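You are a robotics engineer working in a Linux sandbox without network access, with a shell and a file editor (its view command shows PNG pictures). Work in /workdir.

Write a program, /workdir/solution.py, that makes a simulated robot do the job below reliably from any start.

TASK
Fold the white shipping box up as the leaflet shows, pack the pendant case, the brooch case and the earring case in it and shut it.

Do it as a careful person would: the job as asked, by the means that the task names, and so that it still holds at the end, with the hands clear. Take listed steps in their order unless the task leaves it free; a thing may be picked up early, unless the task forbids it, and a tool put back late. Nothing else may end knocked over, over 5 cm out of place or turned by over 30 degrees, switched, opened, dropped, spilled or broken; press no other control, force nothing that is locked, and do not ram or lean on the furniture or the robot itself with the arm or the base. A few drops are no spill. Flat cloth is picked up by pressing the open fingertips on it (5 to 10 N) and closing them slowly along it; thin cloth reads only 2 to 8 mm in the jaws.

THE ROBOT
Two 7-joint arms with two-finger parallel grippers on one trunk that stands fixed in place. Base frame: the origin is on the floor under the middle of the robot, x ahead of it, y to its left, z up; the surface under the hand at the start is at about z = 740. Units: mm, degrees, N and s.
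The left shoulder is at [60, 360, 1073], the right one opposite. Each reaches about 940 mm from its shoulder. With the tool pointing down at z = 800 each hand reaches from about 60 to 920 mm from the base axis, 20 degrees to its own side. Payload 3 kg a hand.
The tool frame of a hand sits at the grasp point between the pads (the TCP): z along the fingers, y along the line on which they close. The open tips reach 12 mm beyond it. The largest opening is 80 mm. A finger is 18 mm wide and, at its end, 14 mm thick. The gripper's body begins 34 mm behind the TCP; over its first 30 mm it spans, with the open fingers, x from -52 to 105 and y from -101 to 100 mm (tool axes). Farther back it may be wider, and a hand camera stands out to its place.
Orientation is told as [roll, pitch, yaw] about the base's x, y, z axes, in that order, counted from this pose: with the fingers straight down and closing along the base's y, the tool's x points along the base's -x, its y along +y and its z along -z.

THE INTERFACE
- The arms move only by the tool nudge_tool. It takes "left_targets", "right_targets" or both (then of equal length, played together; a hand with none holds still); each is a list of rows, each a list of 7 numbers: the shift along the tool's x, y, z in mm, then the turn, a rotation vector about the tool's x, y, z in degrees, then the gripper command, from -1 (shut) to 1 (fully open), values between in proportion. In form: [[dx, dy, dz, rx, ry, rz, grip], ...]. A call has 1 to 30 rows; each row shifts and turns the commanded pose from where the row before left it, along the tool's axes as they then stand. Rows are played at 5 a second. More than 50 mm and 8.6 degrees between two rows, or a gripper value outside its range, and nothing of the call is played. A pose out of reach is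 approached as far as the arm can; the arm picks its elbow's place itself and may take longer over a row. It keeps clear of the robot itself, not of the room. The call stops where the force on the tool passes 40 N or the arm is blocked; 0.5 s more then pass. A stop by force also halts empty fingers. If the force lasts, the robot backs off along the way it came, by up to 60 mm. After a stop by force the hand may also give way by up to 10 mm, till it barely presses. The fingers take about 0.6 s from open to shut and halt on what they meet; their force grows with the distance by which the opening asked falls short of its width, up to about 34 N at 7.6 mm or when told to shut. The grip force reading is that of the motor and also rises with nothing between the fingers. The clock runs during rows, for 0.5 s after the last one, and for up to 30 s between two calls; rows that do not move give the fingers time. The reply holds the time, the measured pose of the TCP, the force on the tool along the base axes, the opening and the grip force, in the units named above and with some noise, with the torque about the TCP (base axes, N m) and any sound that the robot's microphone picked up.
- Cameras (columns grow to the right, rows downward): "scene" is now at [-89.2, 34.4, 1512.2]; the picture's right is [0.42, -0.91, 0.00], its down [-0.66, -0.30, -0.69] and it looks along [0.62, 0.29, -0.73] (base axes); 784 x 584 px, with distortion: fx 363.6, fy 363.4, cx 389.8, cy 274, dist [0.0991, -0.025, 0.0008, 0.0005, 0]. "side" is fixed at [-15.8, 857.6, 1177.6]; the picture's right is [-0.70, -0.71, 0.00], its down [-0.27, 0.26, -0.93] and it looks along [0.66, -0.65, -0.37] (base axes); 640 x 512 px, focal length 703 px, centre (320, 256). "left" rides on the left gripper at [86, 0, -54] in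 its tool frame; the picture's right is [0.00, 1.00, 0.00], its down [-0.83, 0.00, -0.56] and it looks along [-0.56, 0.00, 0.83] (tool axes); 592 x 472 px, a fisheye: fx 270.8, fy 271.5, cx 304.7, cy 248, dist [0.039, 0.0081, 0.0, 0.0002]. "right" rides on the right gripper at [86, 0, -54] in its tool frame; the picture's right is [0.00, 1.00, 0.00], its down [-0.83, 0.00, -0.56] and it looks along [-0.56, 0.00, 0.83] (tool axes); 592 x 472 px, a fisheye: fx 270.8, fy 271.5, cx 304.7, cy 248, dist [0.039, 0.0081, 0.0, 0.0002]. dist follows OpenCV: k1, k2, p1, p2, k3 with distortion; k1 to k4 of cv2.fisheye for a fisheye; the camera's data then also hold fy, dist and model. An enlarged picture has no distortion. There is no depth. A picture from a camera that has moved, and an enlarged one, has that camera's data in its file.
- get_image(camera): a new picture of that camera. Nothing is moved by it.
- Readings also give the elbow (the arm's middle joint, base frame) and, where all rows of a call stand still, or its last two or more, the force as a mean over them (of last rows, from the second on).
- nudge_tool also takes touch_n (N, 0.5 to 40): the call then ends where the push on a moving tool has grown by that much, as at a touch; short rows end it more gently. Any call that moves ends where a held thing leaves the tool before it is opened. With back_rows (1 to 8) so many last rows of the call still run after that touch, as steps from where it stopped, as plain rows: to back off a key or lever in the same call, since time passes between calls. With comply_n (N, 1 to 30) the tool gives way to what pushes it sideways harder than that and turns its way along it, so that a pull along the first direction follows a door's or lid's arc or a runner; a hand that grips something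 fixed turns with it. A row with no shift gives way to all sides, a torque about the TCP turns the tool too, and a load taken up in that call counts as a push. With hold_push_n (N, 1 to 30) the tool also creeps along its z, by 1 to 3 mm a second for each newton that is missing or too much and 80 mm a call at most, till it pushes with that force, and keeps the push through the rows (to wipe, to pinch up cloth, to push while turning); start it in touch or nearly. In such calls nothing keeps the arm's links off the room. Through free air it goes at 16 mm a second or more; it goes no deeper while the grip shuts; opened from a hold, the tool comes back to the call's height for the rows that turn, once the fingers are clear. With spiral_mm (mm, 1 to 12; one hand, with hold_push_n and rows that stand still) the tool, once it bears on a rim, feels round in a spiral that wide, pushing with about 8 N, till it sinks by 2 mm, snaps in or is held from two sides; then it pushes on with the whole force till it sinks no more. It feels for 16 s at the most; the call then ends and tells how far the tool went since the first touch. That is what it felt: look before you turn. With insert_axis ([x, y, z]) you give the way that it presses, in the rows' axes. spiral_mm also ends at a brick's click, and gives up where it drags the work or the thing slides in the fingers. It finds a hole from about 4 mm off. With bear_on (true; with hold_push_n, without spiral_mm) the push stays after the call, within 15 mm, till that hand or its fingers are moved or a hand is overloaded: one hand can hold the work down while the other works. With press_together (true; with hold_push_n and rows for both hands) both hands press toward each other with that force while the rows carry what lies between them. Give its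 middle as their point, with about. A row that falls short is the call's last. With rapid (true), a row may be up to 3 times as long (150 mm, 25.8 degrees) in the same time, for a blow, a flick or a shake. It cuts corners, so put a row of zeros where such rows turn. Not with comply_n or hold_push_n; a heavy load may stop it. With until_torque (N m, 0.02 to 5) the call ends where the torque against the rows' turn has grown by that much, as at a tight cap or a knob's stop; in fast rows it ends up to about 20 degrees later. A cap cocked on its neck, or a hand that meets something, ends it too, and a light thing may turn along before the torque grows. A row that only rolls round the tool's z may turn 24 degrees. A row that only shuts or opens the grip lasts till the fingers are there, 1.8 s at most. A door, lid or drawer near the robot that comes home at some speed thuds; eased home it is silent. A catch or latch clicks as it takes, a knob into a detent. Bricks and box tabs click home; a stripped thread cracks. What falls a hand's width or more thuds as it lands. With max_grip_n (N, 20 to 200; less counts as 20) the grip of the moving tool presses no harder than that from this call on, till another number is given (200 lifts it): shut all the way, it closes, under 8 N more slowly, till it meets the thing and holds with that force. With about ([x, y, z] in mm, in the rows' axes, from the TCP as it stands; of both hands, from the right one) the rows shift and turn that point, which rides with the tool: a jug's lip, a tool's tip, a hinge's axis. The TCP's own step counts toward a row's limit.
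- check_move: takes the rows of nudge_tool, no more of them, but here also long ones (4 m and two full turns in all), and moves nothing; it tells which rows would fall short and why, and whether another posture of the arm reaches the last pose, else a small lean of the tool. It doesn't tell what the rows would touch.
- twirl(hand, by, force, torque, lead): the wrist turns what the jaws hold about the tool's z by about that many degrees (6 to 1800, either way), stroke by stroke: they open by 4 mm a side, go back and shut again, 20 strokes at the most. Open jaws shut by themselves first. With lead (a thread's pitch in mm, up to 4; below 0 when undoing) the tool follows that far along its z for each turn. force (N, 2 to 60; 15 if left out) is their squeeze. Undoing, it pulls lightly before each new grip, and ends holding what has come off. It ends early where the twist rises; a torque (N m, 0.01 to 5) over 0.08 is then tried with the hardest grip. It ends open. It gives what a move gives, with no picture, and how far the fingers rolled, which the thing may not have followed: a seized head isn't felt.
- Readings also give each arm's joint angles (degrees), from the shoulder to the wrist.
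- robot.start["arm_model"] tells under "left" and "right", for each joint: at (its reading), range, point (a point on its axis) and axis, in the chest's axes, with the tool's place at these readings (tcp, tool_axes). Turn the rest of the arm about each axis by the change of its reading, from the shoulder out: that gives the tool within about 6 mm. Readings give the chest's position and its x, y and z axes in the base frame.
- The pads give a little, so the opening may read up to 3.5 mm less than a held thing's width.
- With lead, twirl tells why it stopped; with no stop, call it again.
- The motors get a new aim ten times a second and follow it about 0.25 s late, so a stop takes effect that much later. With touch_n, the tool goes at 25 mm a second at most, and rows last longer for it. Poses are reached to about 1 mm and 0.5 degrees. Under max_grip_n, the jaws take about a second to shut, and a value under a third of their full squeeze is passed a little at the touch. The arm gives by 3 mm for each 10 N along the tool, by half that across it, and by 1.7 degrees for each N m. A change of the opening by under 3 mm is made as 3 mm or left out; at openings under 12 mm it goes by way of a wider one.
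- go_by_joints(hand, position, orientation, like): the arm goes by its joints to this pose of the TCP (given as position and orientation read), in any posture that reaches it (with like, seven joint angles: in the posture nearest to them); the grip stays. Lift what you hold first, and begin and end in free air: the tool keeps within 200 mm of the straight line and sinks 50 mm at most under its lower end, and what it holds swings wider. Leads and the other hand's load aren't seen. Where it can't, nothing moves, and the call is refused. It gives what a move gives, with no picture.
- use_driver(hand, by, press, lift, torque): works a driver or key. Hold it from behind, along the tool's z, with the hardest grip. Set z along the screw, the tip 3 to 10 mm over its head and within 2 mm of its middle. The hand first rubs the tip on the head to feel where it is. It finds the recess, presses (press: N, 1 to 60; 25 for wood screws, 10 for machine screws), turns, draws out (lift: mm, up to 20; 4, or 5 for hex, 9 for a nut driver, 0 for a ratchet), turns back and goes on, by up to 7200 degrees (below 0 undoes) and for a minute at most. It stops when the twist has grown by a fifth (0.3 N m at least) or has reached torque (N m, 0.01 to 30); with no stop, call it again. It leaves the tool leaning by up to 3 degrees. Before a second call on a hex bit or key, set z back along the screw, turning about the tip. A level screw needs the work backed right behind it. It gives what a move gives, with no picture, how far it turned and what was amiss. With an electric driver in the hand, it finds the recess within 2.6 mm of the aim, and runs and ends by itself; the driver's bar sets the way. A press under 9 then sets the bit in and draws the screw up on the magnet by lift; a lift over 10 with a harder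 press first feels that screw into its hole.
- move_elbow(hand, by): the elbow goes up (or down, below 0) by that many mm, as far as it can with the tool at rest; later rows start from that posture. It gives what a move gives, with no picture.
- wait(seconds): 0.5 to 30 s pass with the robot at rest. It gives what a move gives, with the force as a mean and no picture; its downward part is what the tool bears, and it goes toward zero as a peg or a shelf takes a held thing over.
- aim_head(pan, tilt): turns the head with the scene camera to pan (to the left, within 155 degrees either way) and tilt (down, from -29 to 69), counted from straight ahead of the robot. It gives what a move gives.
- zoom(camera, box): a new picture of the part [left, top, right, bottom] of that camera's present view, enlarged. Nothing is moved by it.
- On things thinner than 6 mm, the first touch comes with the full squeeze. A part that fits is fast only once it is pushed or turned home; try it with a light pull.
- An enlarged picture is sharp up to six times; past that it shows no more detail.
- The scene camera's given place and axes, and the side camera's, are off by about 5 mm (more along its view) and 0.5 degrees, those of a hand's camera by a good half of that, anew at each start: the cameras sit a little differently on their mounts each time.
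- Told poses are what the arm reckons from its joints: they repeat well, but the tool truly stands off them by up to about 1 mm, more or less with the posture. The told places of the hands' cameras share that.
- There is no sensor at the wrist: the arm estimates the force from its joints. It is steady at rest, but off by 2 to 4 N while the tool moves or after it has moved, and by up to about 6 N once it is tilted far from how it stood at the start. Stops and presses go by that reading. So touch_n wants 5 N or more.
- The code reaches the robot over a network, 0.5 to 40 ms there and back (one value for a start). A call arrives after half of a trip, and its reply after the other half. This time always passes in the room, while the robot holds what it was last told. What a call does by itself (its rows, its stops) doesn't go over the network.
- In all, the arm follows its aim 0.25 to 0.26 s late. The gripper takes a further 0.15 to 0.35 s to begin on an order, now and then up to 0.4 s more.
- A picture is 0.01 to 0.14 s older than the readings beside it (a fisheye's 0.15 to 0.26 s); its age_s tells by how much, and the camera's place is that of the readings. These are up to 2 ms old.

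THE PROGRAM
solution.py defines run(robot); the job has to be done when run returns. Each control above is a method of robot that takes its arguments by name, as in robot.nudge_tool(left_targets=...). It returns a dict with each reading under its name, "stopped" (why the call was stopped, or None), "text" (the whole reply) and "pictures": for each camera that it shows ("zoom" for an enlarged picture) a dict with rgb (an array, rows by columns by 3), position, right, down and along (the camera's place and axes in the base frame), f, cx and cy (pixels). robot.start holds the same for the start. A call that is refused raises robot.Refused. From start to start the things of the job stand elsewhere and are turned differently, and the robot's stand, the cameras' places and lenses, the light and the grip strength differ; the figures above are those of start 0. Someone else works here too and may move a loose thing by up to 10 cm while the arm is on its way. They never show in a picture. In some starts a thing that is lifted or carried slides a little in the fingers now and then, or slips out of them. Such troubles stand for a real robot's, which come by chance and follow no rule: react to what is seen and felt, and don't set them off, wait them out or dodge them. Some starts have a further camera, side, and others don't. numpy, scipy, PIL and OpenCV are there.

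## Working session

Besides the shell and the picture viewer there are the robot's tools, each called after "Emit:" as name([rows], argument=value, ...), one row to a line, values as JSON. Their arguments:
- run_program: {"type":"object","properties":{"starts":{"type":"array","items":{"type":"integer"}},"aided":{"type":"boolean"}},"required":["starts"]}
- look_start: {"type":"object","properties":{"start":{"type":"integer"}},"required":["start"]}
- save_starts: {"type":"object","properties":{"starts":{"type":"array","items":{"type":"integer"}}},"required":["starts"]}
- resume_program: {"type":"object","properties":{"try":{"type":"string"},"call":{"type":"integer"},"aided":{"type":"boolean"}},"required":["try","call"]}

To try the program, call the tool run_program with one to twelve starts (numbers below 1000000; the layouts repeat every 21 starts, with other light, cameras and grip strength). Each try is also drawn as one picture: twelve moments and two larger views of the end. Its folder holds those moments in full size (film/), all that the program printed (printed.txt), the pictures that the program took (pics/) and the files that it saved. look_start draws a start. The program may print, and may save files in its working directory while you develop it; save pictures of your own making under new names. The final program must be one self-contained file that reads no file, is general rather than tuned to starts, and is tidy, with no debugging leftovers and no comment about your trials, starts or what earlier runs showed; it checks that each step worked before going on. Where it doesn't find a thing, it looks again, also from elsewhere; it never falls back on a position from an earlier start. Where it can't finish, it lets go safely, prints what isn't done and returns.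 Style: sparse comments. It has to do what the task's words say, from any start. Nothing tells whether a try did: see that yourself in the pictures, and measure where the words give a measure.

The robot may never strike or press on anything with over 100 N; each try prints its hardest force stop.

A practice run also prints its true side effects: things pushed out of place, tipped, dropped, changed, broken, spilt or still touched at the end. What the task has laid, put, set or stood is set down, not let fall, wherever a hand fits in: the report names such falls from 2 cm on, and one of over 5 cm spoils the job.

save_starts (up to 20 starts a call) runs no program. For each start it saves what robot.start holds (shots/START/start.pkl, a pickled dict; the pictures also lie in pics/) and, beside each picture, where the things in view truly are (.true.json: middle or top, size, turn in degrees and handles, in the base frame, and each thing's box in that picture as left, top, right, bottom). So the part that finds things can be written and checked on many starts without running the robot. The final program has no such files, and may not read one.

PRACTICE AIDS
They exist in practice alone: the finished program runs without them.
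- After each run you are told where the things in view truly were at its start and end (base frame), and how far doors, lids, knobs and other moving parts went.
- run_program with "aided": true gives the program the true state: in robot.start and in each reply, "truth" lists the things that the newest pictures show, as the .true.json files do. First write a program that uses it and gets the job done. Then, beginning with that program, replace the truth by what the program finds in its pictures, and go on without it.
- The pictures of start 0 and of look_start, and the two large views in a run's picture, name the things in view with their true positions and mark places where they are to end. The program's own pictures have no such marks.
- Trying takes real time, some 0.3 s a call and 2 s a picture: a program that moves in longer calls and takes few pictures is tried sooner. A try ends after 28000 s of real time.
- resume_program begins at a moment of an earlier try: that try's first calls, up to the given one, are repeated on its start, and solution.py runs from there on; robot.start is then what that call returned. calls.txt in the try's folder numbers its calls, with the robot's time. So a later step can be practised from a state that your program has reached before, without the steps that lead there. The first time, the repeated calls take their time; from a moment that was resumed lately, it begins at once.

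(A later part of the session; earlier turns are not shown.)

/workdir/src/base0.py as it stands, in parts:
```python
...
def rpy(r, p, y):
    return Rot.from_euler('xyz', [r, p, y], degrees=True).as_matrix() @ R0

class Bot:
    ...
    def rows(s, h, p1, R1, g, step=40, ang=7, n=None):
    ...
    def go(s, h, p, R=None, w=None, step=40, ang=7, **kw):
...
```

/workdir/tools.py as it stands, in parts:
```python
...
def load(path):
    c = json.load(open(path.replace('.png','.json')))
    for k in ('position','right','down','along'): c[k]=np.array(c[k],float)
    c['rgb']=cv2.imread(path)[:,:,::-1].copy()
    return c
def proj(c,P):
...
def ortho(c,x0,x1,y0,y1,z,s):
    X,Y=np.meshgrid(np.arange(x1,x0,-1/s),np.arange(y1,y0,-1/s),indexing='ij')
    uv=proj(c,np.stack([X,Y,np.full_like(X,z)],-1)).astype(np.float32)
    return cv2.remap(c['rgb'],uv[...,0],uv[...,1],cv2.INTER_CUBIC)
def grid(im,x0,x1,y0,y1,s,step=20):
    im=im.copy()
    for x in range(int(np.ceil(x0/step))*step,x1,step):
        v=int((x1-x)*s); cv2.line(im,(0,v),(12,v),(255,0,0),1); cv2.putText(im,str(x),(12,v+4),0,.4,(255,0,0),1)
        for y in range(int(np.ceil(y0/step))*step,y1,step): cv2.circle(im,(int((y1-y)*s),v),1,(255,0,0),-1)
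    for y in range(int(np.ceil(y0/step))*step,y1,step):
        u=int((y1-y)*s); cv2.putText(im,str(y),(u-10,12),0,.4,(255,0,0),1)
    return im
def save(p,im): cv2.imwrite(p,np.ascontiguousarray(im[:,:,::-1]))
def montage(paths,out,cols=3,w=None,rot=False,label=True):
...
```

View /workdir/v/a.png

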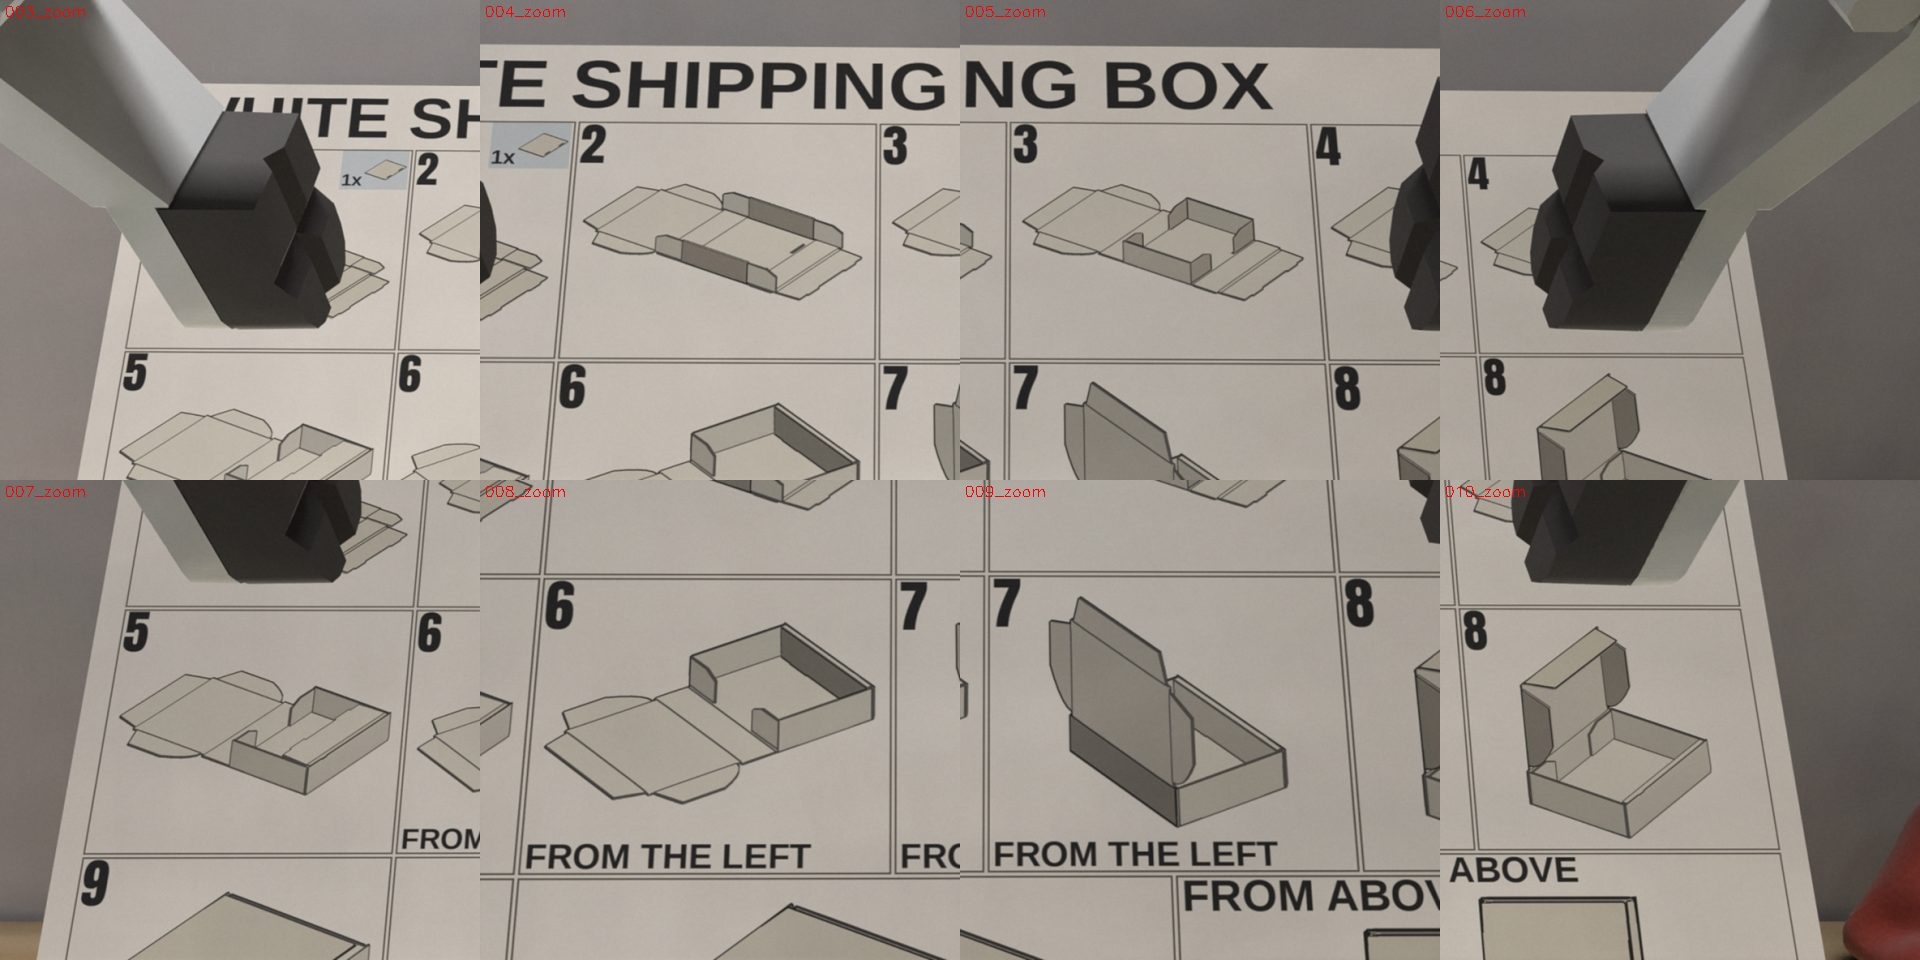

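```bash
cd /workdir; python3 -c "
from tools import *
x0,x1,y0,y1,s=510,830,-190,320,3
acc=0;W=0
X,Y=np.meshgrid(np.arange(x1,x0,-1/s),np.arange(y1,y0,-1/s),indexing='ij')
for i in (13,16,20,23,26,29,33,36):
    c=load(f'runs/004_start0/pics/{i:03d}_zoom.png')
    o=ortho(c,x0,x1,y0,y1,743,s).astype(float)
    uv=proj(c,np.stack([X,Y,np.full_like(X,743)],-1))
    ok=(uv>3).all(-1)&(uv<588).all(-1)
    d=np.hypot(X-c['position'][0]-60,Y-c['position'][1])
    w=ok*np.exp(-d/4)+1e-300
    acc=acc+o*w[...,None];W=W+w
save('v/a.png',grid((acc/W[...,None]).astype(np.uint8),x0,x1,y0,y1,s))
"
```

```text
(no output)
```

View /workdir/v/a.png

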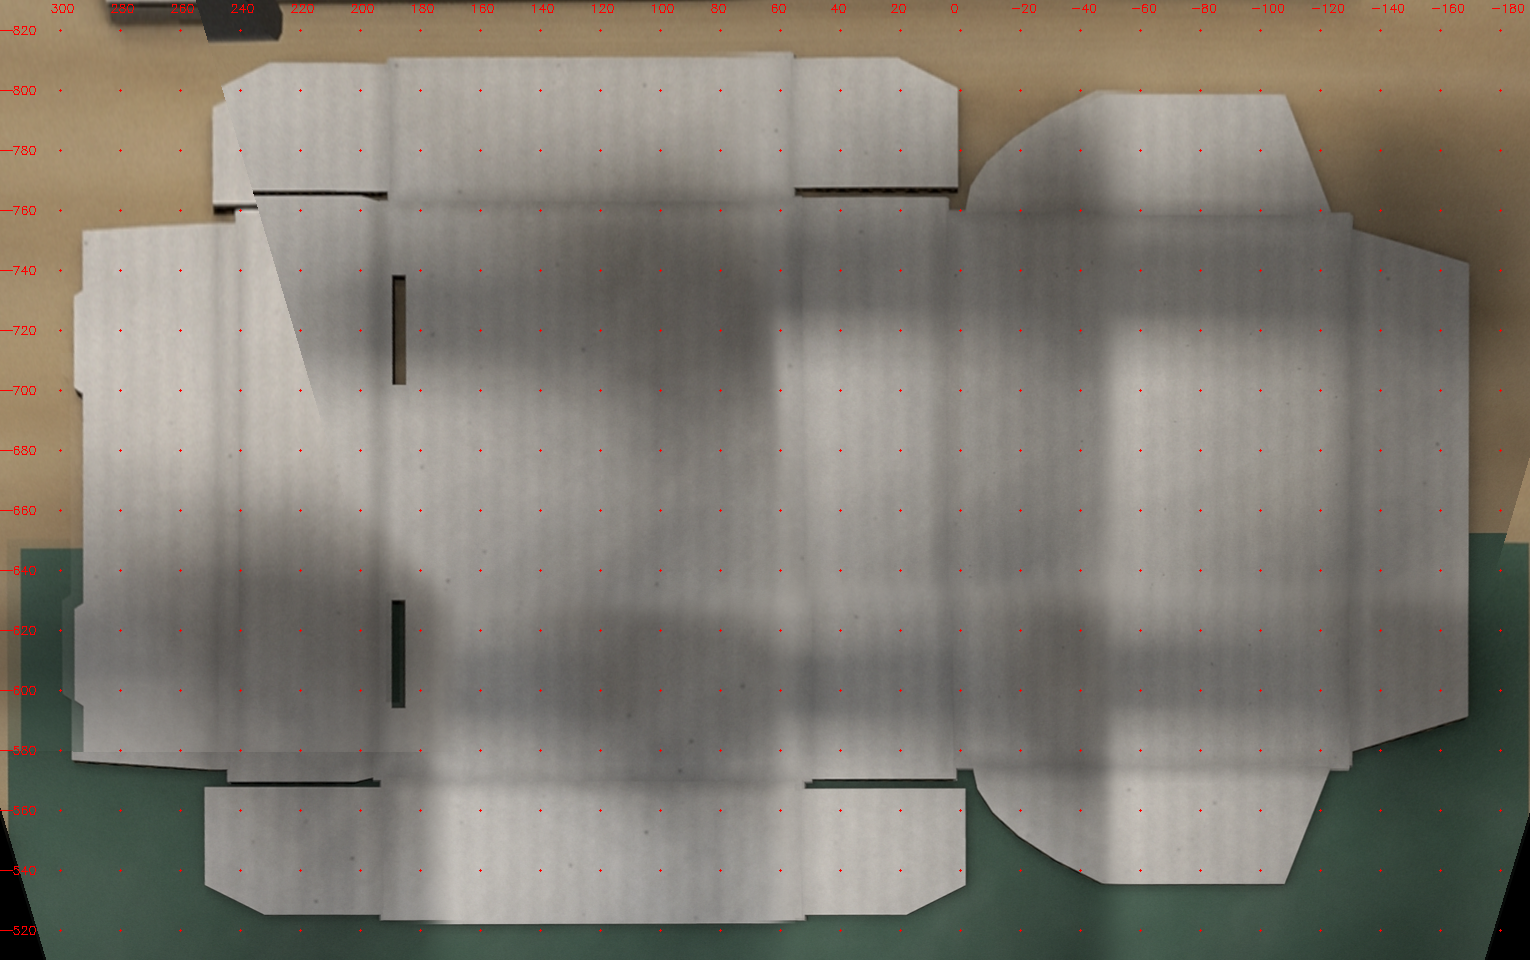

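View /workdir/runs/004_start0/pics/042_scene.png

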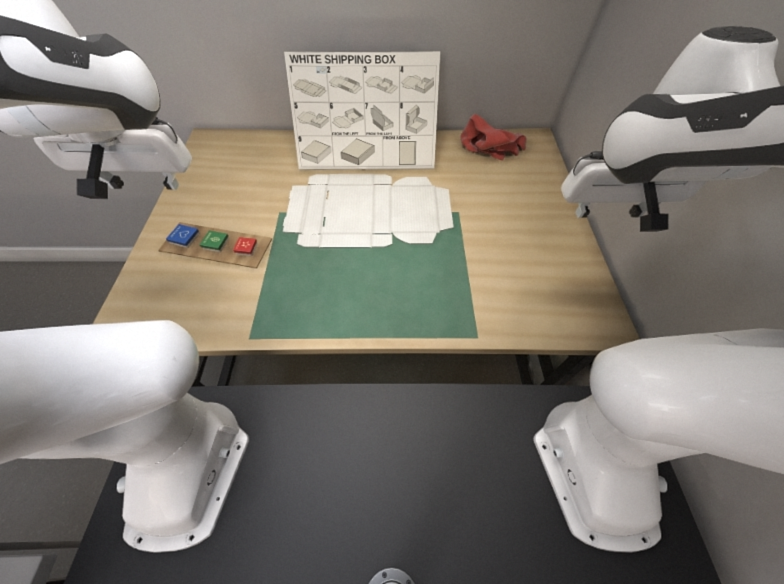

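```bash
cd /workdir; pip list 2>/dev/null | head -30; cat src/base0.py > solution.py; cat >> solution.py <<'EOF'
def proj(c, P):
    d = np.array(P, float) - c['position']
    x = np.array([[d @ c['right'], d @ c['down'], d @ c['along']]])
    K = np.array([[c['f'],0,c['cx']],[0,c.get('fy',c['f']),c['cy']],[0,0,1]])
    if c.get('model')=='fisheye':
        return cv2.fisheye.projectPoints(x[None], np.zeros(3), np.zeros(3), K, np.array(c['dist'], float))[0].ravel()
    return cv2.projectPoints(x, np.zeros(3), np.zeros(3), K, np.array(c.get('dist', [0]*5), float))[0].ravel()
def run(robot):
    b = Bot(robot)
    def z(cam, P, w):
        u,v = proj(robot.get_image(camera=cam)['pictures'][cam], P)
        return robot.zoom(camera=cam, box=[int(u-w/2), int(v-w/2), int(u+w/2), int(v+w/2)])
    def show(tag, r):
        b.last = r
        print(tag, r['t'], r['right_position'], r['right_orientation'], r['right_contact_force'], r['right_wrist_torque'], r['right_grip_width'], r['stopped'])
    def n(rows, **kw):
        show(str(rows[0])+str(len(rows))+str(kw), robot.nudge_tool(right_targets=rows, **kw))
    # hand seen square-on from the side camera
    b.go('left', [450, 650, 1050])
    c = robot.start['pictures']['side']
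    P = np.array([420, 150, 950.])
    d = P + [0,0,20] - c['position']; d /= np.linalg.norm(d)
    yaw = np.degrees(np.arctan2(d[1], d[0])); el = np.degrees(np.arcsin(-d[2]))
    Rv = Rot.from_euler('ZY', [yaw, el], degrees=True).as_matrix()
    b.go('right', P, Rv @ rpy(0,0,0), w=30); robot.wait(seconds=1)
    show('front', robot.wait(seconds=.5)); z('side', P+[0,0,70], 230); z('side', P+[0,0,15], 100)
    b.go('right', P, Rv @ rpy(0,0,90)); 
    show('side', robot.wait(seconds=1)); z('side', P+[0,0,70], 230); z('side', P+[0,0,15], 100)
    b.go('right', [450,-50,800], rpy(0,0,0), w=0)
    show('w', robot.wait(seconds=1))
    b.go('right', [450,-50,760], rpy(0,0,0))
    show('w', robot.wait(seconds=1))
    n([[0,0,1,0,0,0,-1]]*15, touch_n=5)
    show('w', robot.wait(seconds=1))
    for i in range(3):
        n([[0,0,1,0,0,0,-1]])
        n([[0,0,0,0,0,0,-1]]*2)
    show('w', robot.wait(seconds=3))
    for i in range(8):
        n([[0,0,-1,0,0,0,-1]]+[[0,0,0,0,0,0,-1]]*2)
    b.go('right', [450,-50,790])
    b.go('right', [640,100,790], w=80)
    b.go('right', [640,100,762], rpy(0,0,0))
    show('w', robot.wait(seconds=1))
    n([[0,0,1,0,0,0,1]]*15, touch_n=5)
    n([[0,0,0,0,0,0,1]]*2)
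    n([[6,-4,0,0,0,0,1]]*25, hold_push_n=6)
    print(b.last['text'])
    n([[0,0,-10,0,0,0,1]]*5)
    robot.aim_head(pan=0, tilt=50)
    b.go('right', [450,-350,950])
    r = robot.get_image(camera='scene'); print(r['truth'][0])
EOF
```

```text
(no output)
```

Emit:
run_program(starts=[0], aided=true)

```text
start 0: the program ran to its end; ended at 58 s after 46 calls; force stops 0; side effects: none; picture: runs/005_start0/film.png
truly, at the start (base frame, mm): white shipping box middle [670.0, 120.0, 741.0], turned -180.0 degrees; pendant case middle [551.0, 537.0, 756.0], turned 163.0 degrees; white shipping box inside top [670.0, 118.0, 743.0], turned -180.0 degrees; brooch case middle [533.0, 454.0, 756.0], turned 168.0 degrees; earring case middle [516.0, 373.0, 756.0], turned 173.0 degrees; white shipping box right back ear middle [550.0, 25.0, 741.0], turned to 0.0 degrees (shut 90.0, open 0.0); white shipping box right lid wing middle [560.0, -69.0, 741.0], turned to 0.0 degrees (shut 90.0, open 0.0); order board middle [533.0, 454.0, 743.0], turned 168.0 degrees; white shipping box right side middle [549.0, 120.0, 741.0], turned to 0.0 degrees (shut 90.0, open 0.0); white shipping box back wall middle [670.0, 24.0, 741.0], turned to -0.0 degrees (shut 90.0, open 0.0); white shipping box lid middle [670.0, -66.0, 741.0], turned to 0.0 degrees (shut 90.0, open 0.0); white shipping box lid flap middle [670.0, -152.0, 741.0], turned to 0.0 degrees (shut 90.0, open 0.0); white shipping box right front ear middle [549.0, 217.0, 741.0], turned to -0.0 degrees (shut 90.0, open 0.0); white shipping box left lid wing middle [780.0, -69.0, 741.0], turned to 0.0 degrees (shut 90.0, open 0.0); white shipping box left back ear middle [790.0, 25.0, 741.0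], turned to 0.0 degrees (shut 90.0, open 0.0); white shipping box front wall middle [670.0, 216.0, 741.0], turned to -0.0 degrees (shut 90.0, open 0.0)
truly, at the end (base frame, mm): white shipping box middle [574.0, 67.0, 742.0], turned -178.0 degrees; pendant case middle [551.0, 537.0, 756.0], turned 163.0 degrees; white shipping box inside top [574.0, 65.0, 743.0], turned -178.0 degrees; brooch case middle [533.0, 454.0, 756.0], turned 168.0 degrees; earring case middle [516.0, 373.0, 756.0], turned 173.0 degrees; white shipping box lid flap middle [582.0, -205.0, 741.0], turned to 0.0 degrees (shut 90.0, open 0.0); white shipping box right lid wing middle [470.0, -126.0, 742.0], turned to 0.0 degrees (shut 90.0, open 0.0); white shipping box lid middle [580.0, -119.0, 742.0], turned to 0.0 degrees (shut 90.0, open 0.0); order board middle [533.0, 454.0, 743.0], turned 168.0 degrees; white shipping box right back ear middle [457.0, -32.0, 742.0], turned to 0.0 degrees (shut 90.0, open 0.0); white shipping box left lid wing middle [690.0, -119.0, 742.0], turned to 0.0 degrees (shut 90.0, open 0.0); white shipping box back wall middle [577.0, -29.0, 742.0], turned to -0.0 degrees (shut 90.0, open 0.0)
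truly, parts that move: white shipping box right back ear turns from 90 (shut) to 0 (open) degrees: 0 at the start, 0 to 0 on the way, 0 at the end; white shipping box right lid wing turns from 90 (shut) to 0 (open) degrees: 0 at the start, 0 to 0 on the way, 0 at the end; white shipping box right side turns from 90 (shut) to 0 (open) degrees: 0 at the start, 0 to 0 on the way, 0 at the end; white shipping box back wall turns from 90 (shut) to 0 (open) degrees: -0 at the start, -0 to -0 on the way, -0 at the end; white shipping box lid turns from 90 (shut) to 0 (open) degrees: 0 at the start, 0 to 0 on the way, 0 at the end; white shipping box lid flap turns from 90 (shut) to 0 (open) degrees: 0 at the start, 0 to 0 on the way, 0 at the end; white shipping box right front ear turns from 90 (shut) to 0 (open) degrees: -0 at the start, -0 to -0 on the way, 0 at the end; white shipping box left lid wing turns from 90 (shut) to 0 (open) degrees: 0 at the start, 0 to 0 on the way, 0 at the end
 754.5] [-0.2, 0.0, 0.2] [-0.4, 0.2, 0.1] [-0.2, 0.02, -0.12] 0.0 None
[0, 0, -1, 0, 0, 0, -1]3{} 36.5 [449.8, -50.3, 755.7] [-0.2, 0.0, 0.2] [-0.5, 0.5, -0.1] [-0.09, -0.14, -0.14] 0.0 None
[0, 0, -1, 0, 0, 0, -1]3{} 37.6 [450.1, -50.1, 756.8] [-0.2, 0.0, 0.2] [-1.1, 0.0, -0.2] [-0.11, -0.14, -0.24] 0.0 None
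[0, 0, -1, 0, 0, 0, -1]3{} 38.7 [449.9, -50.4, 757.6] [-0.2, 0.0, 0.2] [-0.9, 0.4, -0.3] [-0.07, -0.07, -0.26] 0.0 None
right [450, -50, 790] -> [449.5, -50.0, 789.9] [-0.2, 0.0, 0.1] [-0.7, 0.3, -1.4] 0.0 None []
right [640, 100, 790] -> [641.5, 99.4, 790.9] [0.0, 0.0, -0.3] [-2.3, 0.7, 0.3] 80.0 None []
right [640, 100, 762] -> [639.7, 100.6, 762.1] [0.1, -0.1, 0.2] [-0.3, -0.4, 0.2] 80.0 None []
w 43.7 [639.7, 100.3, 762.0] [0.1, -0.1, 0.2] [-0.3, -0.5, 0.0] [-0.1, 0.07, -0.09] 80.0 None
[0, 0, 1, 0, 0, 0, 1]15{'touch_n': 5} 45.9 [639.3, 100.2, 755.6] [0.0, 0.0, 0.2] [0.1, 0.3, 1.9] [-0.16, 0.11, -0.11] 80.0 stopped in row 8 (right hand): the force on the tool changed by as much as was asked; the commanded pose now lies on the row's line, as far along as the tool got
[0, 0, 0, 0, 0, 0, 1]2{} 46.8 [639.3, 100.2, 755.7] [0.0, -0.1, 0.2] [0.0, 0.4, 1.9] [-0.18, 0.1, -0.12] 80.0 None
[6, -4, 0, 0, 0, 0, 1]25{'hold_push_n': 6} 52.3 [490.4, -0.3, 755.4] [0.0, -0.1, 0.3] [3.1, 2.2, 5.2] [-0.03, 0.09, -0.07] 79.8 None
t: 52.3
left_position: [449.7, 649.7, 1050.3]
left_orientation: [0.0, 0.0, 0.0]
left_contact_force: [0.9, 1.4, 0.1]
left_wrist_torque: [-0.25, 0.16, 0.23]
left_grip_width: 80.0
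left_grip_force: 0.0
left_joint angles: [-23.2, -9.4, -13.1, 132.3, -2.6, 57.0, -34.7]
left_elbow: [78.0, 388.2, 1397.9]
right_position: [490.4, -0.3, 755.4]
right_orientation: [0.0, -0.1, 0.3]
right_contact_force: [3.1, 2.2, 5.2]
right_wrist_torque: [-0.03, 0.09, -0.07]
right_grip_width: 79.8
right_grip_force: 0.0
right_joint angles: [36.3, 35.0, 3.1, 122.4, -4.7, 22.6, 43.0]
right_elbow: [257.9, -208.9, 1285.0]
right joints allow a turn about the tool's z of: [120.0, -290.0]
chest position: [-0.1, 0.1, 1073.0]
chest axes: [[1.0, 0.0, 0.0], [0.0, 1.0, -0.0001], [0.0, 0.0001, 1.0]]
head pan, tilt: [24.7, 46.6]
[0, 0, -10, 0, 0, 0, 1]5{} 53.9 [490.1, -0.7, 804.4] [0.1, -0.1, 0.2] [-0.3, 0.7, -1.4] [-0.16, -0.05, -0.01] 80.0 None
right [450, -350, 950] -> [450.6, -350.2, 949.8] [0.2, -0.1, 0.2] [-1.1, 2.3, -0.9] 80.0 None []
{'name': 'white shipping box', 'centre': [574.0, 67.0, 742.0], 'size': [193.0, 143.0, 3.0], 'yaw': -178.0, 'tilt': 0, 'foot_top_z': [740.0, 743.0]}
```

```bash
cd /workdir; cut -c1-170 runs/005_start0/printed.txt | head -28; ls runs/005_start0/pics | grep png | tr '\n' ' '; python3 -c "
from tools import *
montage(sorted(glob.glob('runs/005_start0/pics/*zoom.png')),'v/a.png',2)
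"
```

```text
left [450, 650, 1050] -> [449.7, 649.7, 1050.3] [-0.1, 0.1, 0.0] [1.7, 1.1, 0.2] 80.0 None []
right [420. 150. 950.] -> [419.9, 148.9, 950.1] [-0.2, 14.0, -58.4] [0.3, -0.5, 0.0] 30.5 None []
front 6.8 [419.8, 149.0, 950.4] [-0.1, 14.0, -58.2] [0.3, -0.5, 0.3] [0.09, 0.12, -0.18] 30.5 None
right [420. 150. 950.] -> [420.4, 151.0, 950.0] [14.1, -0.3, 31.5] [-1.1, -0.5, -0.5] 30.5 None []
side 11.5 [420.5, 150.9, 950.2] [14.1, -0.3, 31.3] [-0.5, -0.3, -0.6] [0.06, 0.19, -0.17] 30.5 None
right [450, -50, 800] -> [450.5, -50.4, 801.3] [-0.1, 0.0, 0.0] [-0.9, 1.3, -1.0] 0.0 None []
w 15.0 [450.4, -50.2, 801.5] [-0.2, 0.0, 0.2] [-1.0, 1.3, -0.9] [-0.25, 0.01, -0.18] 0.0 None
right [450, -50, 760] -> [449.8, -50.2, 758.8] [-0.2, 0.0, 0.2] [0.1, 0.7, 0.9] 0.0 None []
w 17.5 [449.8, -50.2, 759.2] [-0.2, 0.0, 0.2] [0.0, 0.5, 0.3] [-0.33, -0.15, -0.15] 0.0 None
[0, 0, 1, 0, 0, 0, -1]15{'touch_n': 5} 19.8 [449.9, -50.4, 752.7] [-0.2, 0.0, 0.2] [0.0, 0.0, 1.2] [-0.16, -0.02, -0.03] 0.0 stopped in row 9 (right hand): the force on t
w 21.3 [449.9, -50.4, 752.7] [-0.2, 0.0, 0.2] [0.0, -0.1, 1.3] [-0.14, -0.02, -0.04] 0.0 None
[0, 0, 1, 0, 0, 0, -1]1{} 22.0 [449.9, -50.4, 752.7] [-0.1, 0.0, 0.2] [-0.7, -0.8, 3.9] [-0.14, -0.01, -0.04] 0.0 None
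[0, 0, 0, 0, 0, 0, -1]2{} 22.9 [449.9, -50.4, 752.7] [-0.1, 0.0, 0.2] [-0.5, -0.7, 3.9] [-0.14, 0.0, -0.01] 0.0 None
[0, 0, 1, 0, 0, 0, -1]1{} 23.6 [449.9, -50.4, 752.7] [-0.1, 0.0, 0.2] [-1.3, -1.6, 6.6] [-0.11, 0.01, -0.01] 0.0 None
[0, 0, 0, 0, 0, 0, -1]2{} 24.6 [449.9, -50.4, 752.7] [-0.1, 0.0, 0.2] [-1.3, -1.4, 6.5] [-0.13, 0.02, -0.02] 0.0 None
[0, 0, 1, 0, 0, 0, -1]1{} 25.3 [449.9, -50.4, 752.7] [-0.1, 0.0, 0.2] [-2.2, -2.4, 9.1] [-0.1, 0.02, -0.02] 0.0 None
[0, 0, 0, 0, 0, 0, -1]2{} 26.2 [449.9, -50.4, 752.7] [-0.1, 0.0, 0.2] [-2.0, -2.3, 9.0] [-0.11, 0.04, -0.02] 0.0 None
w 29.7 [449.9, -50.4, 752.7] [-0.1, 0.0, 0.2] [-2.0, -2.2, 9.1] [-0.11, 0.05, -0.02] 0.0 None
[0, 0, -1, 0, 0, 0, -1]3{} 30.9 [449.9, -50.4, 752.7] [-0.1, 0.0, 0.2] [-1.3, -1.6, 6.4] [-0.11, 0.03, -0.01] 0.0 None
[0, 0, -1, 0, 0, 0, -1]3{} 32.0 [449.9, -50.4, 752.7] [-0.1, 0.0, 0.2] [-0.6, -0.7, 4.3] [-0.14, 0.0, -0.04] 0.0 None
[0, 0, -1, 0, 0, 0, -1]3{} 33.1 [449.9, -50.4, 752.7] [-0.2, 0.0, 0.2] [0.0, 0.2, 1.2] [-0.18, -0.01, -0.04] 0.0 None
[0, 0, -1, 0, 0, 0, -1]3{} 34.2 [449.8, -50.4, 753.4] [-0.2, 0.0, 0.2] [-0.1, -0.1, 0.1] [-0.21, 0.1, 0.02] 0.0 None
[0, 0, -1, 0, 0, 0, -1]3{} 35.3 [449.8, -50.3, 754.5] [-0.2, 0.0, 0.2] [-0.4, 0.2, 0.1] [-0.2, 0.02, -0.12] 0.0 None
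[0, 0, -1, 0, 0, 0, -1]3{} 36.5 [449.8, -50.3, 755.7] [-0.2, 0.0, 0.2] [-0.5, 0.5, -0.1] [-0.09, -0.14, -0.14] 0.0 None
[0, 0, -1, 0, 0, 0, -1]3{} 37.6 [450.1, -50.1, 756.8] [-0.2, 0.0, 0.2] [-1.1, 0.0, -0.2] [-0.11, -0.14, -0.24] 0.0 None
[0, 0, -1, 0, 0, 0, -1]3{} 38.7 [449.9, -50.4, 757.6] [-0.2, 0.0, 0.2] [-0.9, 0.4, -0.3] [-0.07, -0.07, -0.26] 0.0 None
right [450, -50, 790] -> [449.5, -50.0, 789.9] [-0.2, 0.0, 0.1] [-0.7, 0.3, -1.4] 0.0 None []
right [640, 100, 790] -> [641.5, 99.4, 790.9] [0.0, 0.0, -0.3] [-2.3, 0.7, 0.3] 80.0 None []
000_left.png 000_right.png 000_scene.png 000_side.png 006_side.png 007_zoom.png 008_side.png 009_zoom.png 013_side.png 014_zoom.png 015_side.png 016_zoom.png 056_scene.png 
```

View /workdir/v/a.png

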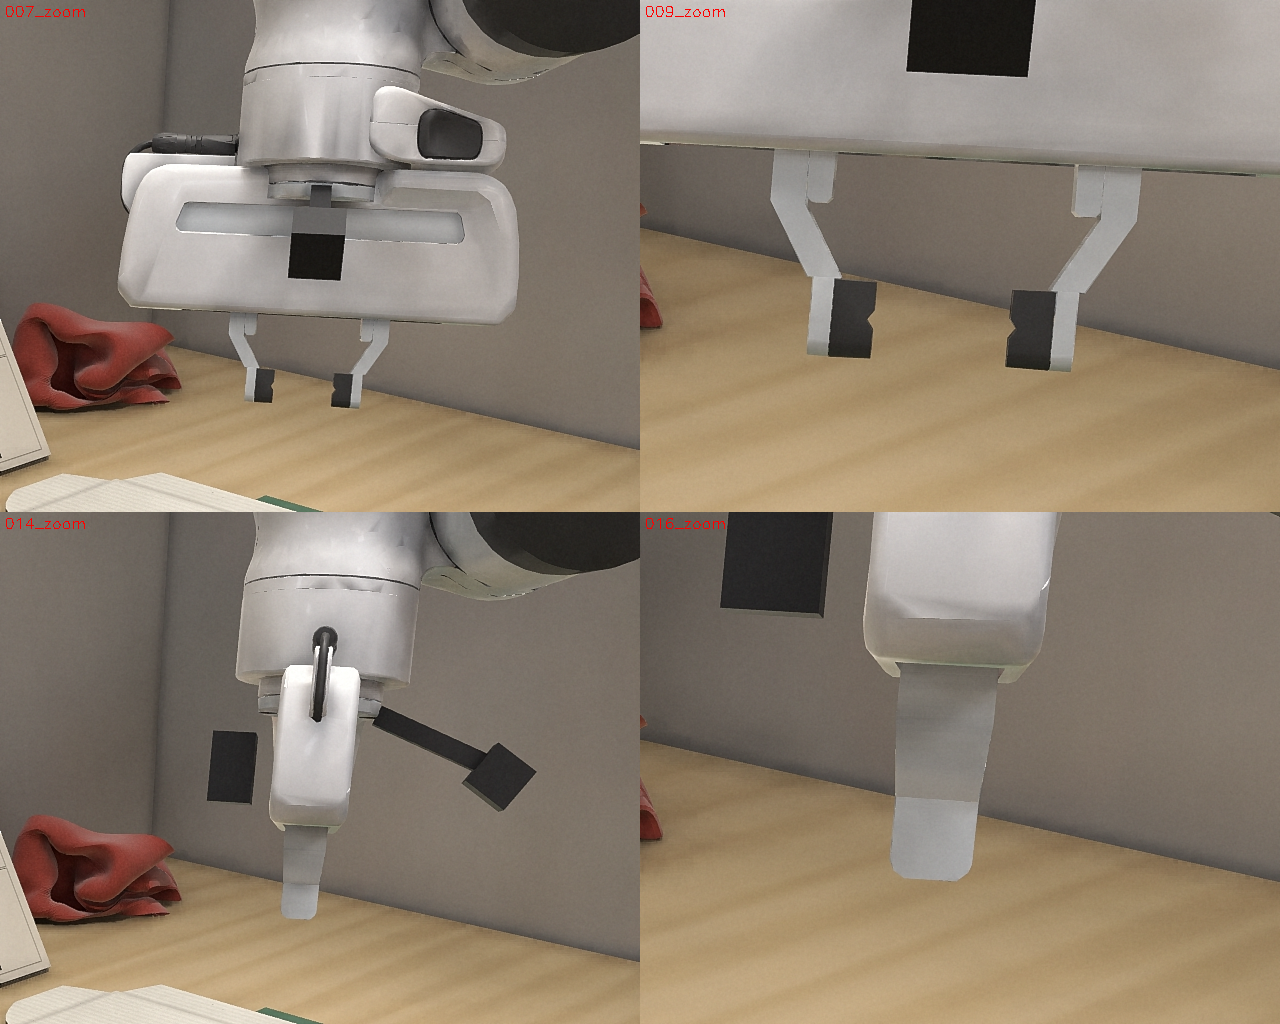

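```bash
cd /workdir; cat > src/base.py <<'EOF'
import numpy as np, cv2, pickle, time
from scipy.spatial.transform import Rotation as Rot
np.set_printoptions(precision=1, suppress=True, linewidth=160)
HANDS = ('left', 'right')
R0 = np.diag([-1.0, 1.0, -1.0])
def rpy(r, p, y):
    return Rot.from_euler('xyz', [r, p, y], degrees=True).as_matrix() @ R0
def rot(axis, deg):
    return Rot.from_euler(axis, deg, degrees=True).as_matrix()
def V(*a): return np.array(a, float)

def project(c, P):
    d = np.asarray(P, float) - c['position']
    x, y, z = d @ c['right'], d @ c['down'], d @ c['along']
    k = c.get('dist')
    if c.get('model') == 'fisheye':
        r = np.hypot(x, y) + 1e-9
        t = np.arctan2(r, z)
        td = t * (1 + k[0]*t**2 + k[1]*t**4 + k[2]*t**6 + k[3]*t**8)
        a, b = x/r*td, y/r*td
    else:
        a, b = x/z, y/z
        if k is not None:
            r2 = a*a + b*b
            s = 1 + k[0]*r2 + k[1]*r2**2 + k[4]*r2**3
            a, b = a*s + 2*k[2]*a*b + k[3]*(r2+2*a*a), b*s + k[2]*(r2+2*b*b) + 2*k[3]*a*b
    return np.stack([a*c['f'] + c['cx'], b*c.get('fy', c['f']) + c['cy']], -1)

class Bot:
    def __init__(s, robot):
        s.r = robot; s.last = robot.start
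        s.cmd = {}
        for h in HANDS:
            s.cmd[h] = [*s.pose(h), float(np.clip(robot.start[h+'_grip_width'], 0, 80))]
        s.verbose = True
    def pose(s, h):
        return np.array(s.last[h+'_position'], float), rpy(*s.last[h+'_orientation'])
    def force(s, h): return np.array(s.last[h+'_contact_force'], float)
    def sync(s, h):
        s.cmd[h][0], s.cmd[h][1] = s.pose(h)
    def wait(s, t=0.5):
        s.last = s.r.wait(seconds=t)
    def play(s, paths, step=30, ang=6, settle=0, tag='', **kw):
        """paths: hand -> list of (p, R, w), equally long; None keeps a value."""
        rows = {h: [] for h in paths}; poses = {h: [] for h in paths}
        cur = {h: list(s.cmd[h]) for h in paths}
        for k in range(len(next(iter(paths.values())))):
            tgt = {h: [cur[h][i] if v is None else v for i, v in enumerate(paths[h][k])] for h in paths}
            rv = {h: Rot.from_matrix(cur[h][1].T @ tgt[h][1]).as_rotvec(degrees=True) for h in paths}
            n = int(max(1, *[np.ceil(max(np.linalg.norm(tgt[h][0]-cur[h][0])/step, np.linalg.norm(rv[h])/ang) - 1e-6) for h in paths]))
            for h in paths:
                p, R, w = cur[h]; dp = (np.asarray(tgt[h][0], float)-p)/n; dw = (tgt[h][2]-w)/n
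                dR = Rot.from_rotvec(rv[h]/n, degrees=True).as_matrix()
                for i in range(n):
                    w = w+dw
                    rows[h].append([float(x) for x in (*(R.T @ dp), *(rv[h]/n), np.clip(w/40-1, -1, 1))])
                    p = p+dp; R = R @ dR
                    poses[h].append([p, R, w])
                cur[h] = [p, R, w]
        for h in paths:
            rows[h] += [[0.0]*6 + [rows[h][-1][6]]]*settle; poses[h] += [poses[h][-1]]*settle
        N = len(rows[h])
        for i in range(0, N, 30):
            s.last = s.r.nudge_tool(**{h+'_targets': rows[h][i:i+30] for h in paths}, **kw)
            for h in paths: s.cmd[h] = list(poses[h][min(i+30, N)-1])
            if s.last['stopped']:
                for h in paths: s.sync(h)
                break
        if s.verbose:
            for h in paths: s.show(h, tag)
        return not s.last['stopped']
    def show(s, h, tag=''):
        l = s.last
        extra = [x for x in l['text'].split('\n') if any(k in x.lower() for k in ('sound', 'click', 'thud', 'short', 'heard'))]
        Rr = Rot.from_matrix(s.cmd[h][1].T @ s.pose(h)[1]).magnitude()*57.3
        print(f"{l['t']:.1f} {tag} {h[0]} p{V(*l[h+'_position'])} e{s.pose(h)[0]-s.cmd[h][0]} {Rr:.1f} F{s.force(h)} w{l[h+'_grip_width']}", (l['stopped'] or '')[:70], *extra)
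    def go(s, h, p=None, R=None, w=None, **kw):
        return s.play({h: [(None if p is None else V(*p), R, w)]}, **kw)
    def by(s, h, d, w=None, **kw):
        return s.go(h, s.cmd[h][0]+V(*d), None, w, **kw)
    def look(s, cam, P=None, size=None):
        if P is None:
            r = s.r.get_image(camera=cam); s.cams = getattr(s, 'cams', {}); s.cams[cam] = r['pictures'][cam]
        else:
            c = getattr(s, 'cams', {}).get(cam)
            if c is None or cam in HANDS: c = s.look(cam)
            u, v = project(c, P); k = size/2*c['f']/np.linalg.norm(V(*P)-c['position'])
            H, W = c['rgb'].shape[:2]
            r = s.r.zoom(camera=cam, box=[int(max(0, u-k)), int(max(0, v-k*.75)), int(min(W-1, u+k)), int(min(H-1, v+k*.75))])
        s.truth = r.get('truth', [])
        return r['pictures'][cam if P is None else 'zoom']
    def peek(s, tag, P, size=420, cams=('side', 'scene')):
        th = {}
        for cam in cams:
            s.look(cam, P, size)
            th.update({t['name'].replace('white shipping box', '').strip(): t for t in s.truth})
        box = th.get('')
        print('   PEEK', tag, box and (box['centre'], box['yaw'], box['tilt']), {''.join(w[:2] for w in k.split()): t['now'] for k, t in th.items() if 'now' in t})
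        return th
EOF
cat > exp.py <<'EOF'
def run(robot):
    t0 = time.time()
    b = Bot(robot)
    robot.aim_head(pan=0, tilt=50)
    b.go('right', [640,80,790], rpy(0,0,0), 80)
    b.go('right', [640,80,760], settle=2)
    b.go('right', [640,80,751.5], step=2, settle=3)
    for i in range(4):
        b.by('right', [-45,-30,0], step=6, settle=0)
        b.peek('drag', [550,50,760], cams=('side',))
    b.by('right', [0,0,50])
    b.go('right', [400,-200,900])
    th = b.peek('drag', [500,0,760])
    print(time.time()-t0)
EOF
cat src/base.py exp.py > solution.py
```

```text
(no output)
```

Emit:
run_program(starts=[0], aided=true)

```text
start 0: the program ran to its end; ended at 20 s after 18 calls; force stops 0; side effects: none; picture: runs/006_start0/film.png
truly, at the start (base frame, mm): white shipping box middle [670.0, 120.0, 741.0], turned -180.0 degrees; pendant case middle [551.0, 537.0, 756.0], turned 163.0 degrees; white shipping box inside top [670.0, 118.0, 743.0], turned -180.0 degrees; brooch case middle [533.0, 454.0, 756.0], turned 168.0 degrees; earring case middle [516.0, 373.0, 756.0], turned 173.0 degrees; white shipping box right back ear middle [550.0, 25.0, 741.0], turned to 0.0 degrees (shut 90.0, open 0.0); white shipping box right lid wing middle [560.0, -69.0, 741.0], turned to 0.0 degrees (shut 90.0, open 0.0); order board middle [533.0, 454.0, 743.0], turned 168.0 degrees; white shipping box right side middle [549.0, 120.0, 741.0], turned to 0.0 degrees (shut 90.0, open 0.0); white shipping box back wall middle [670.0, 24.0, 741.0], turned to -0.0 degrees (shut 90.0, open 0.0); white shipping box lid middle [670.0, -66.0, 741.0], turned to 0.0 degrees (shut 90.0, open 0.0); white shipping box lid flap middle [670.0, -152.0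, 741.0], turned to 0.0 degrees (shut 90.0, open 0.0); white shipping box right front ear middle [549.0, 217.0, 741.0], turned to -0.0 degrees (shut 90.0, open 0.0); white shipping box left lid wing middle [780.0, -69.0, 741.0], turned to 0.0 degrees (shut 90.0, open 0.0); white shipping box left back ear middle [790.0, 25.0, 741.0], turned to 0.0 degrees (shut 90.0, open 0.0); white shipping box front wall middle [670.0, 216.0, 741.0], turned to -0.0 degrees (shut 90.0, open 0.0)
truly, at the end (base frame, mm): white shipping box middle [545.0, 51.0, 742.0], turned 180.0 degrees; pendant case middle [551.0, 537.0, 756.0], turned 163.0 degrees; white shipping box inside top [545.0, 50.0, 743.0], turned 180.0 degrees; brooch case middle [533.0, 454.0, 756.0], turned 168.0 degrees; earring case middle [516.0, 373.0, 756.0], turned 173.0 degrees; white shipping box right lid wing middle [435.0, -138.0, 742.0], turned to 0.0 degrees (shut 90.0, open 0.0); white shipping box lid flap middle [545.0, -221.0, 742.0], turned to 0.0 degrees (shut 90.0, open 0.0); white shipping box right back ear middle [424.0, -44.0, 742.0], turned to 0.0 degrees (shut 90.0, open 0.0); white shipping box lid middle [545.0, -135.0, 742.0], turned to -0.0 degrees (shut 90.0, open 0.0); white shipping box back wall middle [545.0, -44.0, 742.0], turned to 0.0 degrees (shut 90.0, open 0.0); white shipping box right side middle [424.0, 51.0, 742.0], turned to 0.0 degrees (shut 90.0, open 0.0); white shipping box left lid wing middle [655.0, -138.0, 742.0], turned to 0.0 degrees (shut 90.0, open 0.0); order board middle [533.0, 454.0, 743.0], turned 168.0 degrees; white shipping box left back ear middle [665.0, -44.0, 742.0], turned to 0.0 degrees (shut 90.0, open 0.0); white shipping box right front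 ear middle [424.0, 149.0, 742.0], turned to 0.0 degrees (shut 90.0, open 0.0); white shipping box inner wall middle [545.0, 201.0, 742.0], turned to 0.0 degrees (shut 90.0, open 0.0)
truly, parts that move: white shipping box right back ear turns from 90 (shut) to 0 (open) degrees: 0 at the start, 0 to 0 on the way, 0 at the end; white shipping box right lid wing turns from 90 (shut) to 0 (open) degrees: 0 at the start, 0 to 0 on the way, 0 at the end; white shipping box right side turns from 90 (shut) to 0 (open) degrees: 0 at the start, 0 to 0 on the way, 0 at the end; white shipping box back wall turns from 90 (shut) to 0 (open) degrees: -0 at the start, -0 to -0 on the way, 0 at the end; white shipping box lid turns from 90 (shut) to 0 (open) degrees: 0 at the start, 0 to 0 on the way, -0 at the end; white shipping box lid flap turns from 90 (shut) to 0 (open) degrees: 0 at the start, 0 to 0 on the way, 0 at the end; white shipping box right front ear turns from 90 (shut) to 0 (open) degrees: -0 at the start, -0 to -0 on the way, 0 at the end; white shipping box left lid wing turns from 90 (shut) to 0 (open) degrees: 0 at the start, 0 to 0 on the way, 0 at the end
3.7  r p[640.9  79.8 790.8] e[ 0.9 -0.2  0.8] 0.1 F[-0.5  1.  -0.5] w80.0 
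4.8  r p[640.6  79.4 759.7] e[ 0.6 -0.6 -0.3] 0.1 F[-0.6 -0.1  0.5] w80.0 
6.9  r p[641.   79.9 755.6] e[ 1.  -0.1  4.1] 0.1 F[-3.1 -1.7 10. ] w80.0 
9.4  r p[596.9  50.7 755.6] e[1.9 0.7 4.1] 0.3 F[3.4 3.5 5.9] w79.9 
   PEEK drag ([641.0, 104.0, 741.0], -180.0, 0) {'bawa': -0.0, 'ribaea': 0.0, 'risi': 0.0, 'li': 0.0, 'riliwi': 0.0, 'frwa': 0.0, 'rifrea': 0.0, 'lebaea': 0.0, 'lesi': 0.0, 'wato': 0.0, 'leliwi': 0.0}
12.0  r p[551.8  20.2 755.5] e[1.8 0.2 4. ] 0.4 F[3.5 3.  5.7] w79.9 
   PEEK drag ([609.0, 86.0, 742.0], -180.0, 0) {'bawa': -0.0, 'ribaea': 0.0, 'risi': 0.0, 'li': 0.0, 'riliwi': 0.0, 'frwa': 0.0, 'rifrea': 0.0, 'lebaea': 0.0, 'lesi': 0.0, 'wato': 0.0, 'leliwi': 0.0}
14.6  r p[507.2  -8.5 755.4] e[2.2 1.5 3.9] 0.4 F[4.2 3.  5.4] w79.9 
   PEEK drag ([580.0, 70.0, 742.0], -180.0, 0) {'ribaea': 0.0, 'bawa': -0.0, 'risi': 0.0, 'riliwi': 0.0, 'li': 0.0, 'rifrea': 0.0, 'frwa': 0.0, 'lebaea': 0.0, 'lifl': 0.0, 'lesi': 0.0, 'leliwi': 0.0}
17.1  r p[462.  -39.2 755.7] e[2.  0.8 4.2] 0.4 F[4.3 3.  6.9] w80.0 
   PEEK drag ([545.0, 52.0, 742.0], 180.0, 0) {'ribaea': 0.0, 'bawa': -0.0, 'risi': 0.0, 'riliwi': 0.0, 'li': 0.0, 'rifrea': 0.0, 'lifl': 0.0, 'lebaea': 0.0, 'frwa': 0.0, 'leliwi': 0.0, 'lesi': 0.0}
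18.0  r p[460.1 -40.9 801.7] e[ 0.1 -0.9  0.2] 0.0 F[ 0.7  1.6 -0.9] w80.0 
20.1  r p[ 399.8 -200.4  900.3] e[-0.2 -0.4  0.3] 0.2 F[-0.4  0.8 -0.6] w80.0 
   PEEK drag ([545.0, 51.0, 742.0], 180.0, 0) {'riliwi': 0.0, 'lifl': 0.0, 'ribaea': 0.0, 'li': -0.0, 'bawa': 0.0, 'risi': 0.0, 'leliwi': 0.0, 'lebaea': 0.0, 'rifrea': 0.0, 'inwa': 0.0}
35.95460557937622
```

```bash
cd /workdir; cat > exp.py <<'EOF'
def run(robot):
    b = Bot(robot)
    C = V(545, 51, 740.6)
    P = lambda x,y,z: C+V(x,y,z)
    look = P(-60,0,20)
    b.play({'left': [(V(560,300,900), rpy(0,0,-90), 0), (P(60,0,60), rpy(0,0,-180), 30)]})
    b.go('left', P(60,0,20), settle=1)
    b.go('left', P(60,0,15-5), step=2, settle=2)
    b.go('right', P(-160,0,60), rpy(0,0,0), 40)
    b.go('right', P(-160,0,16), settle=1)
    b.go('right', P(-160,0,11.7), step=1, settle=2)
    for x in (-156,-155,-154,-153,-152):
        b.go('right', P(x,0,11.7), step=1, settle=2)
    b.show('left')
    for z in (2,5,10):
        b.go('right', P(-152+z*z/96,0,11.7+z), step=1, settle=2)
    b.peek('lift', look, 350)
    for z in (15,20,25,30):
        b.go('right', P(-104-np.sqrt(48**2-z*z),0,11.7+z), step=1, settle=2)
    b.peek('lift', look, 350)
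    b.show('left')
EOF
cat src/base.py exp.py > solution.py
```

```text
(no output)
```

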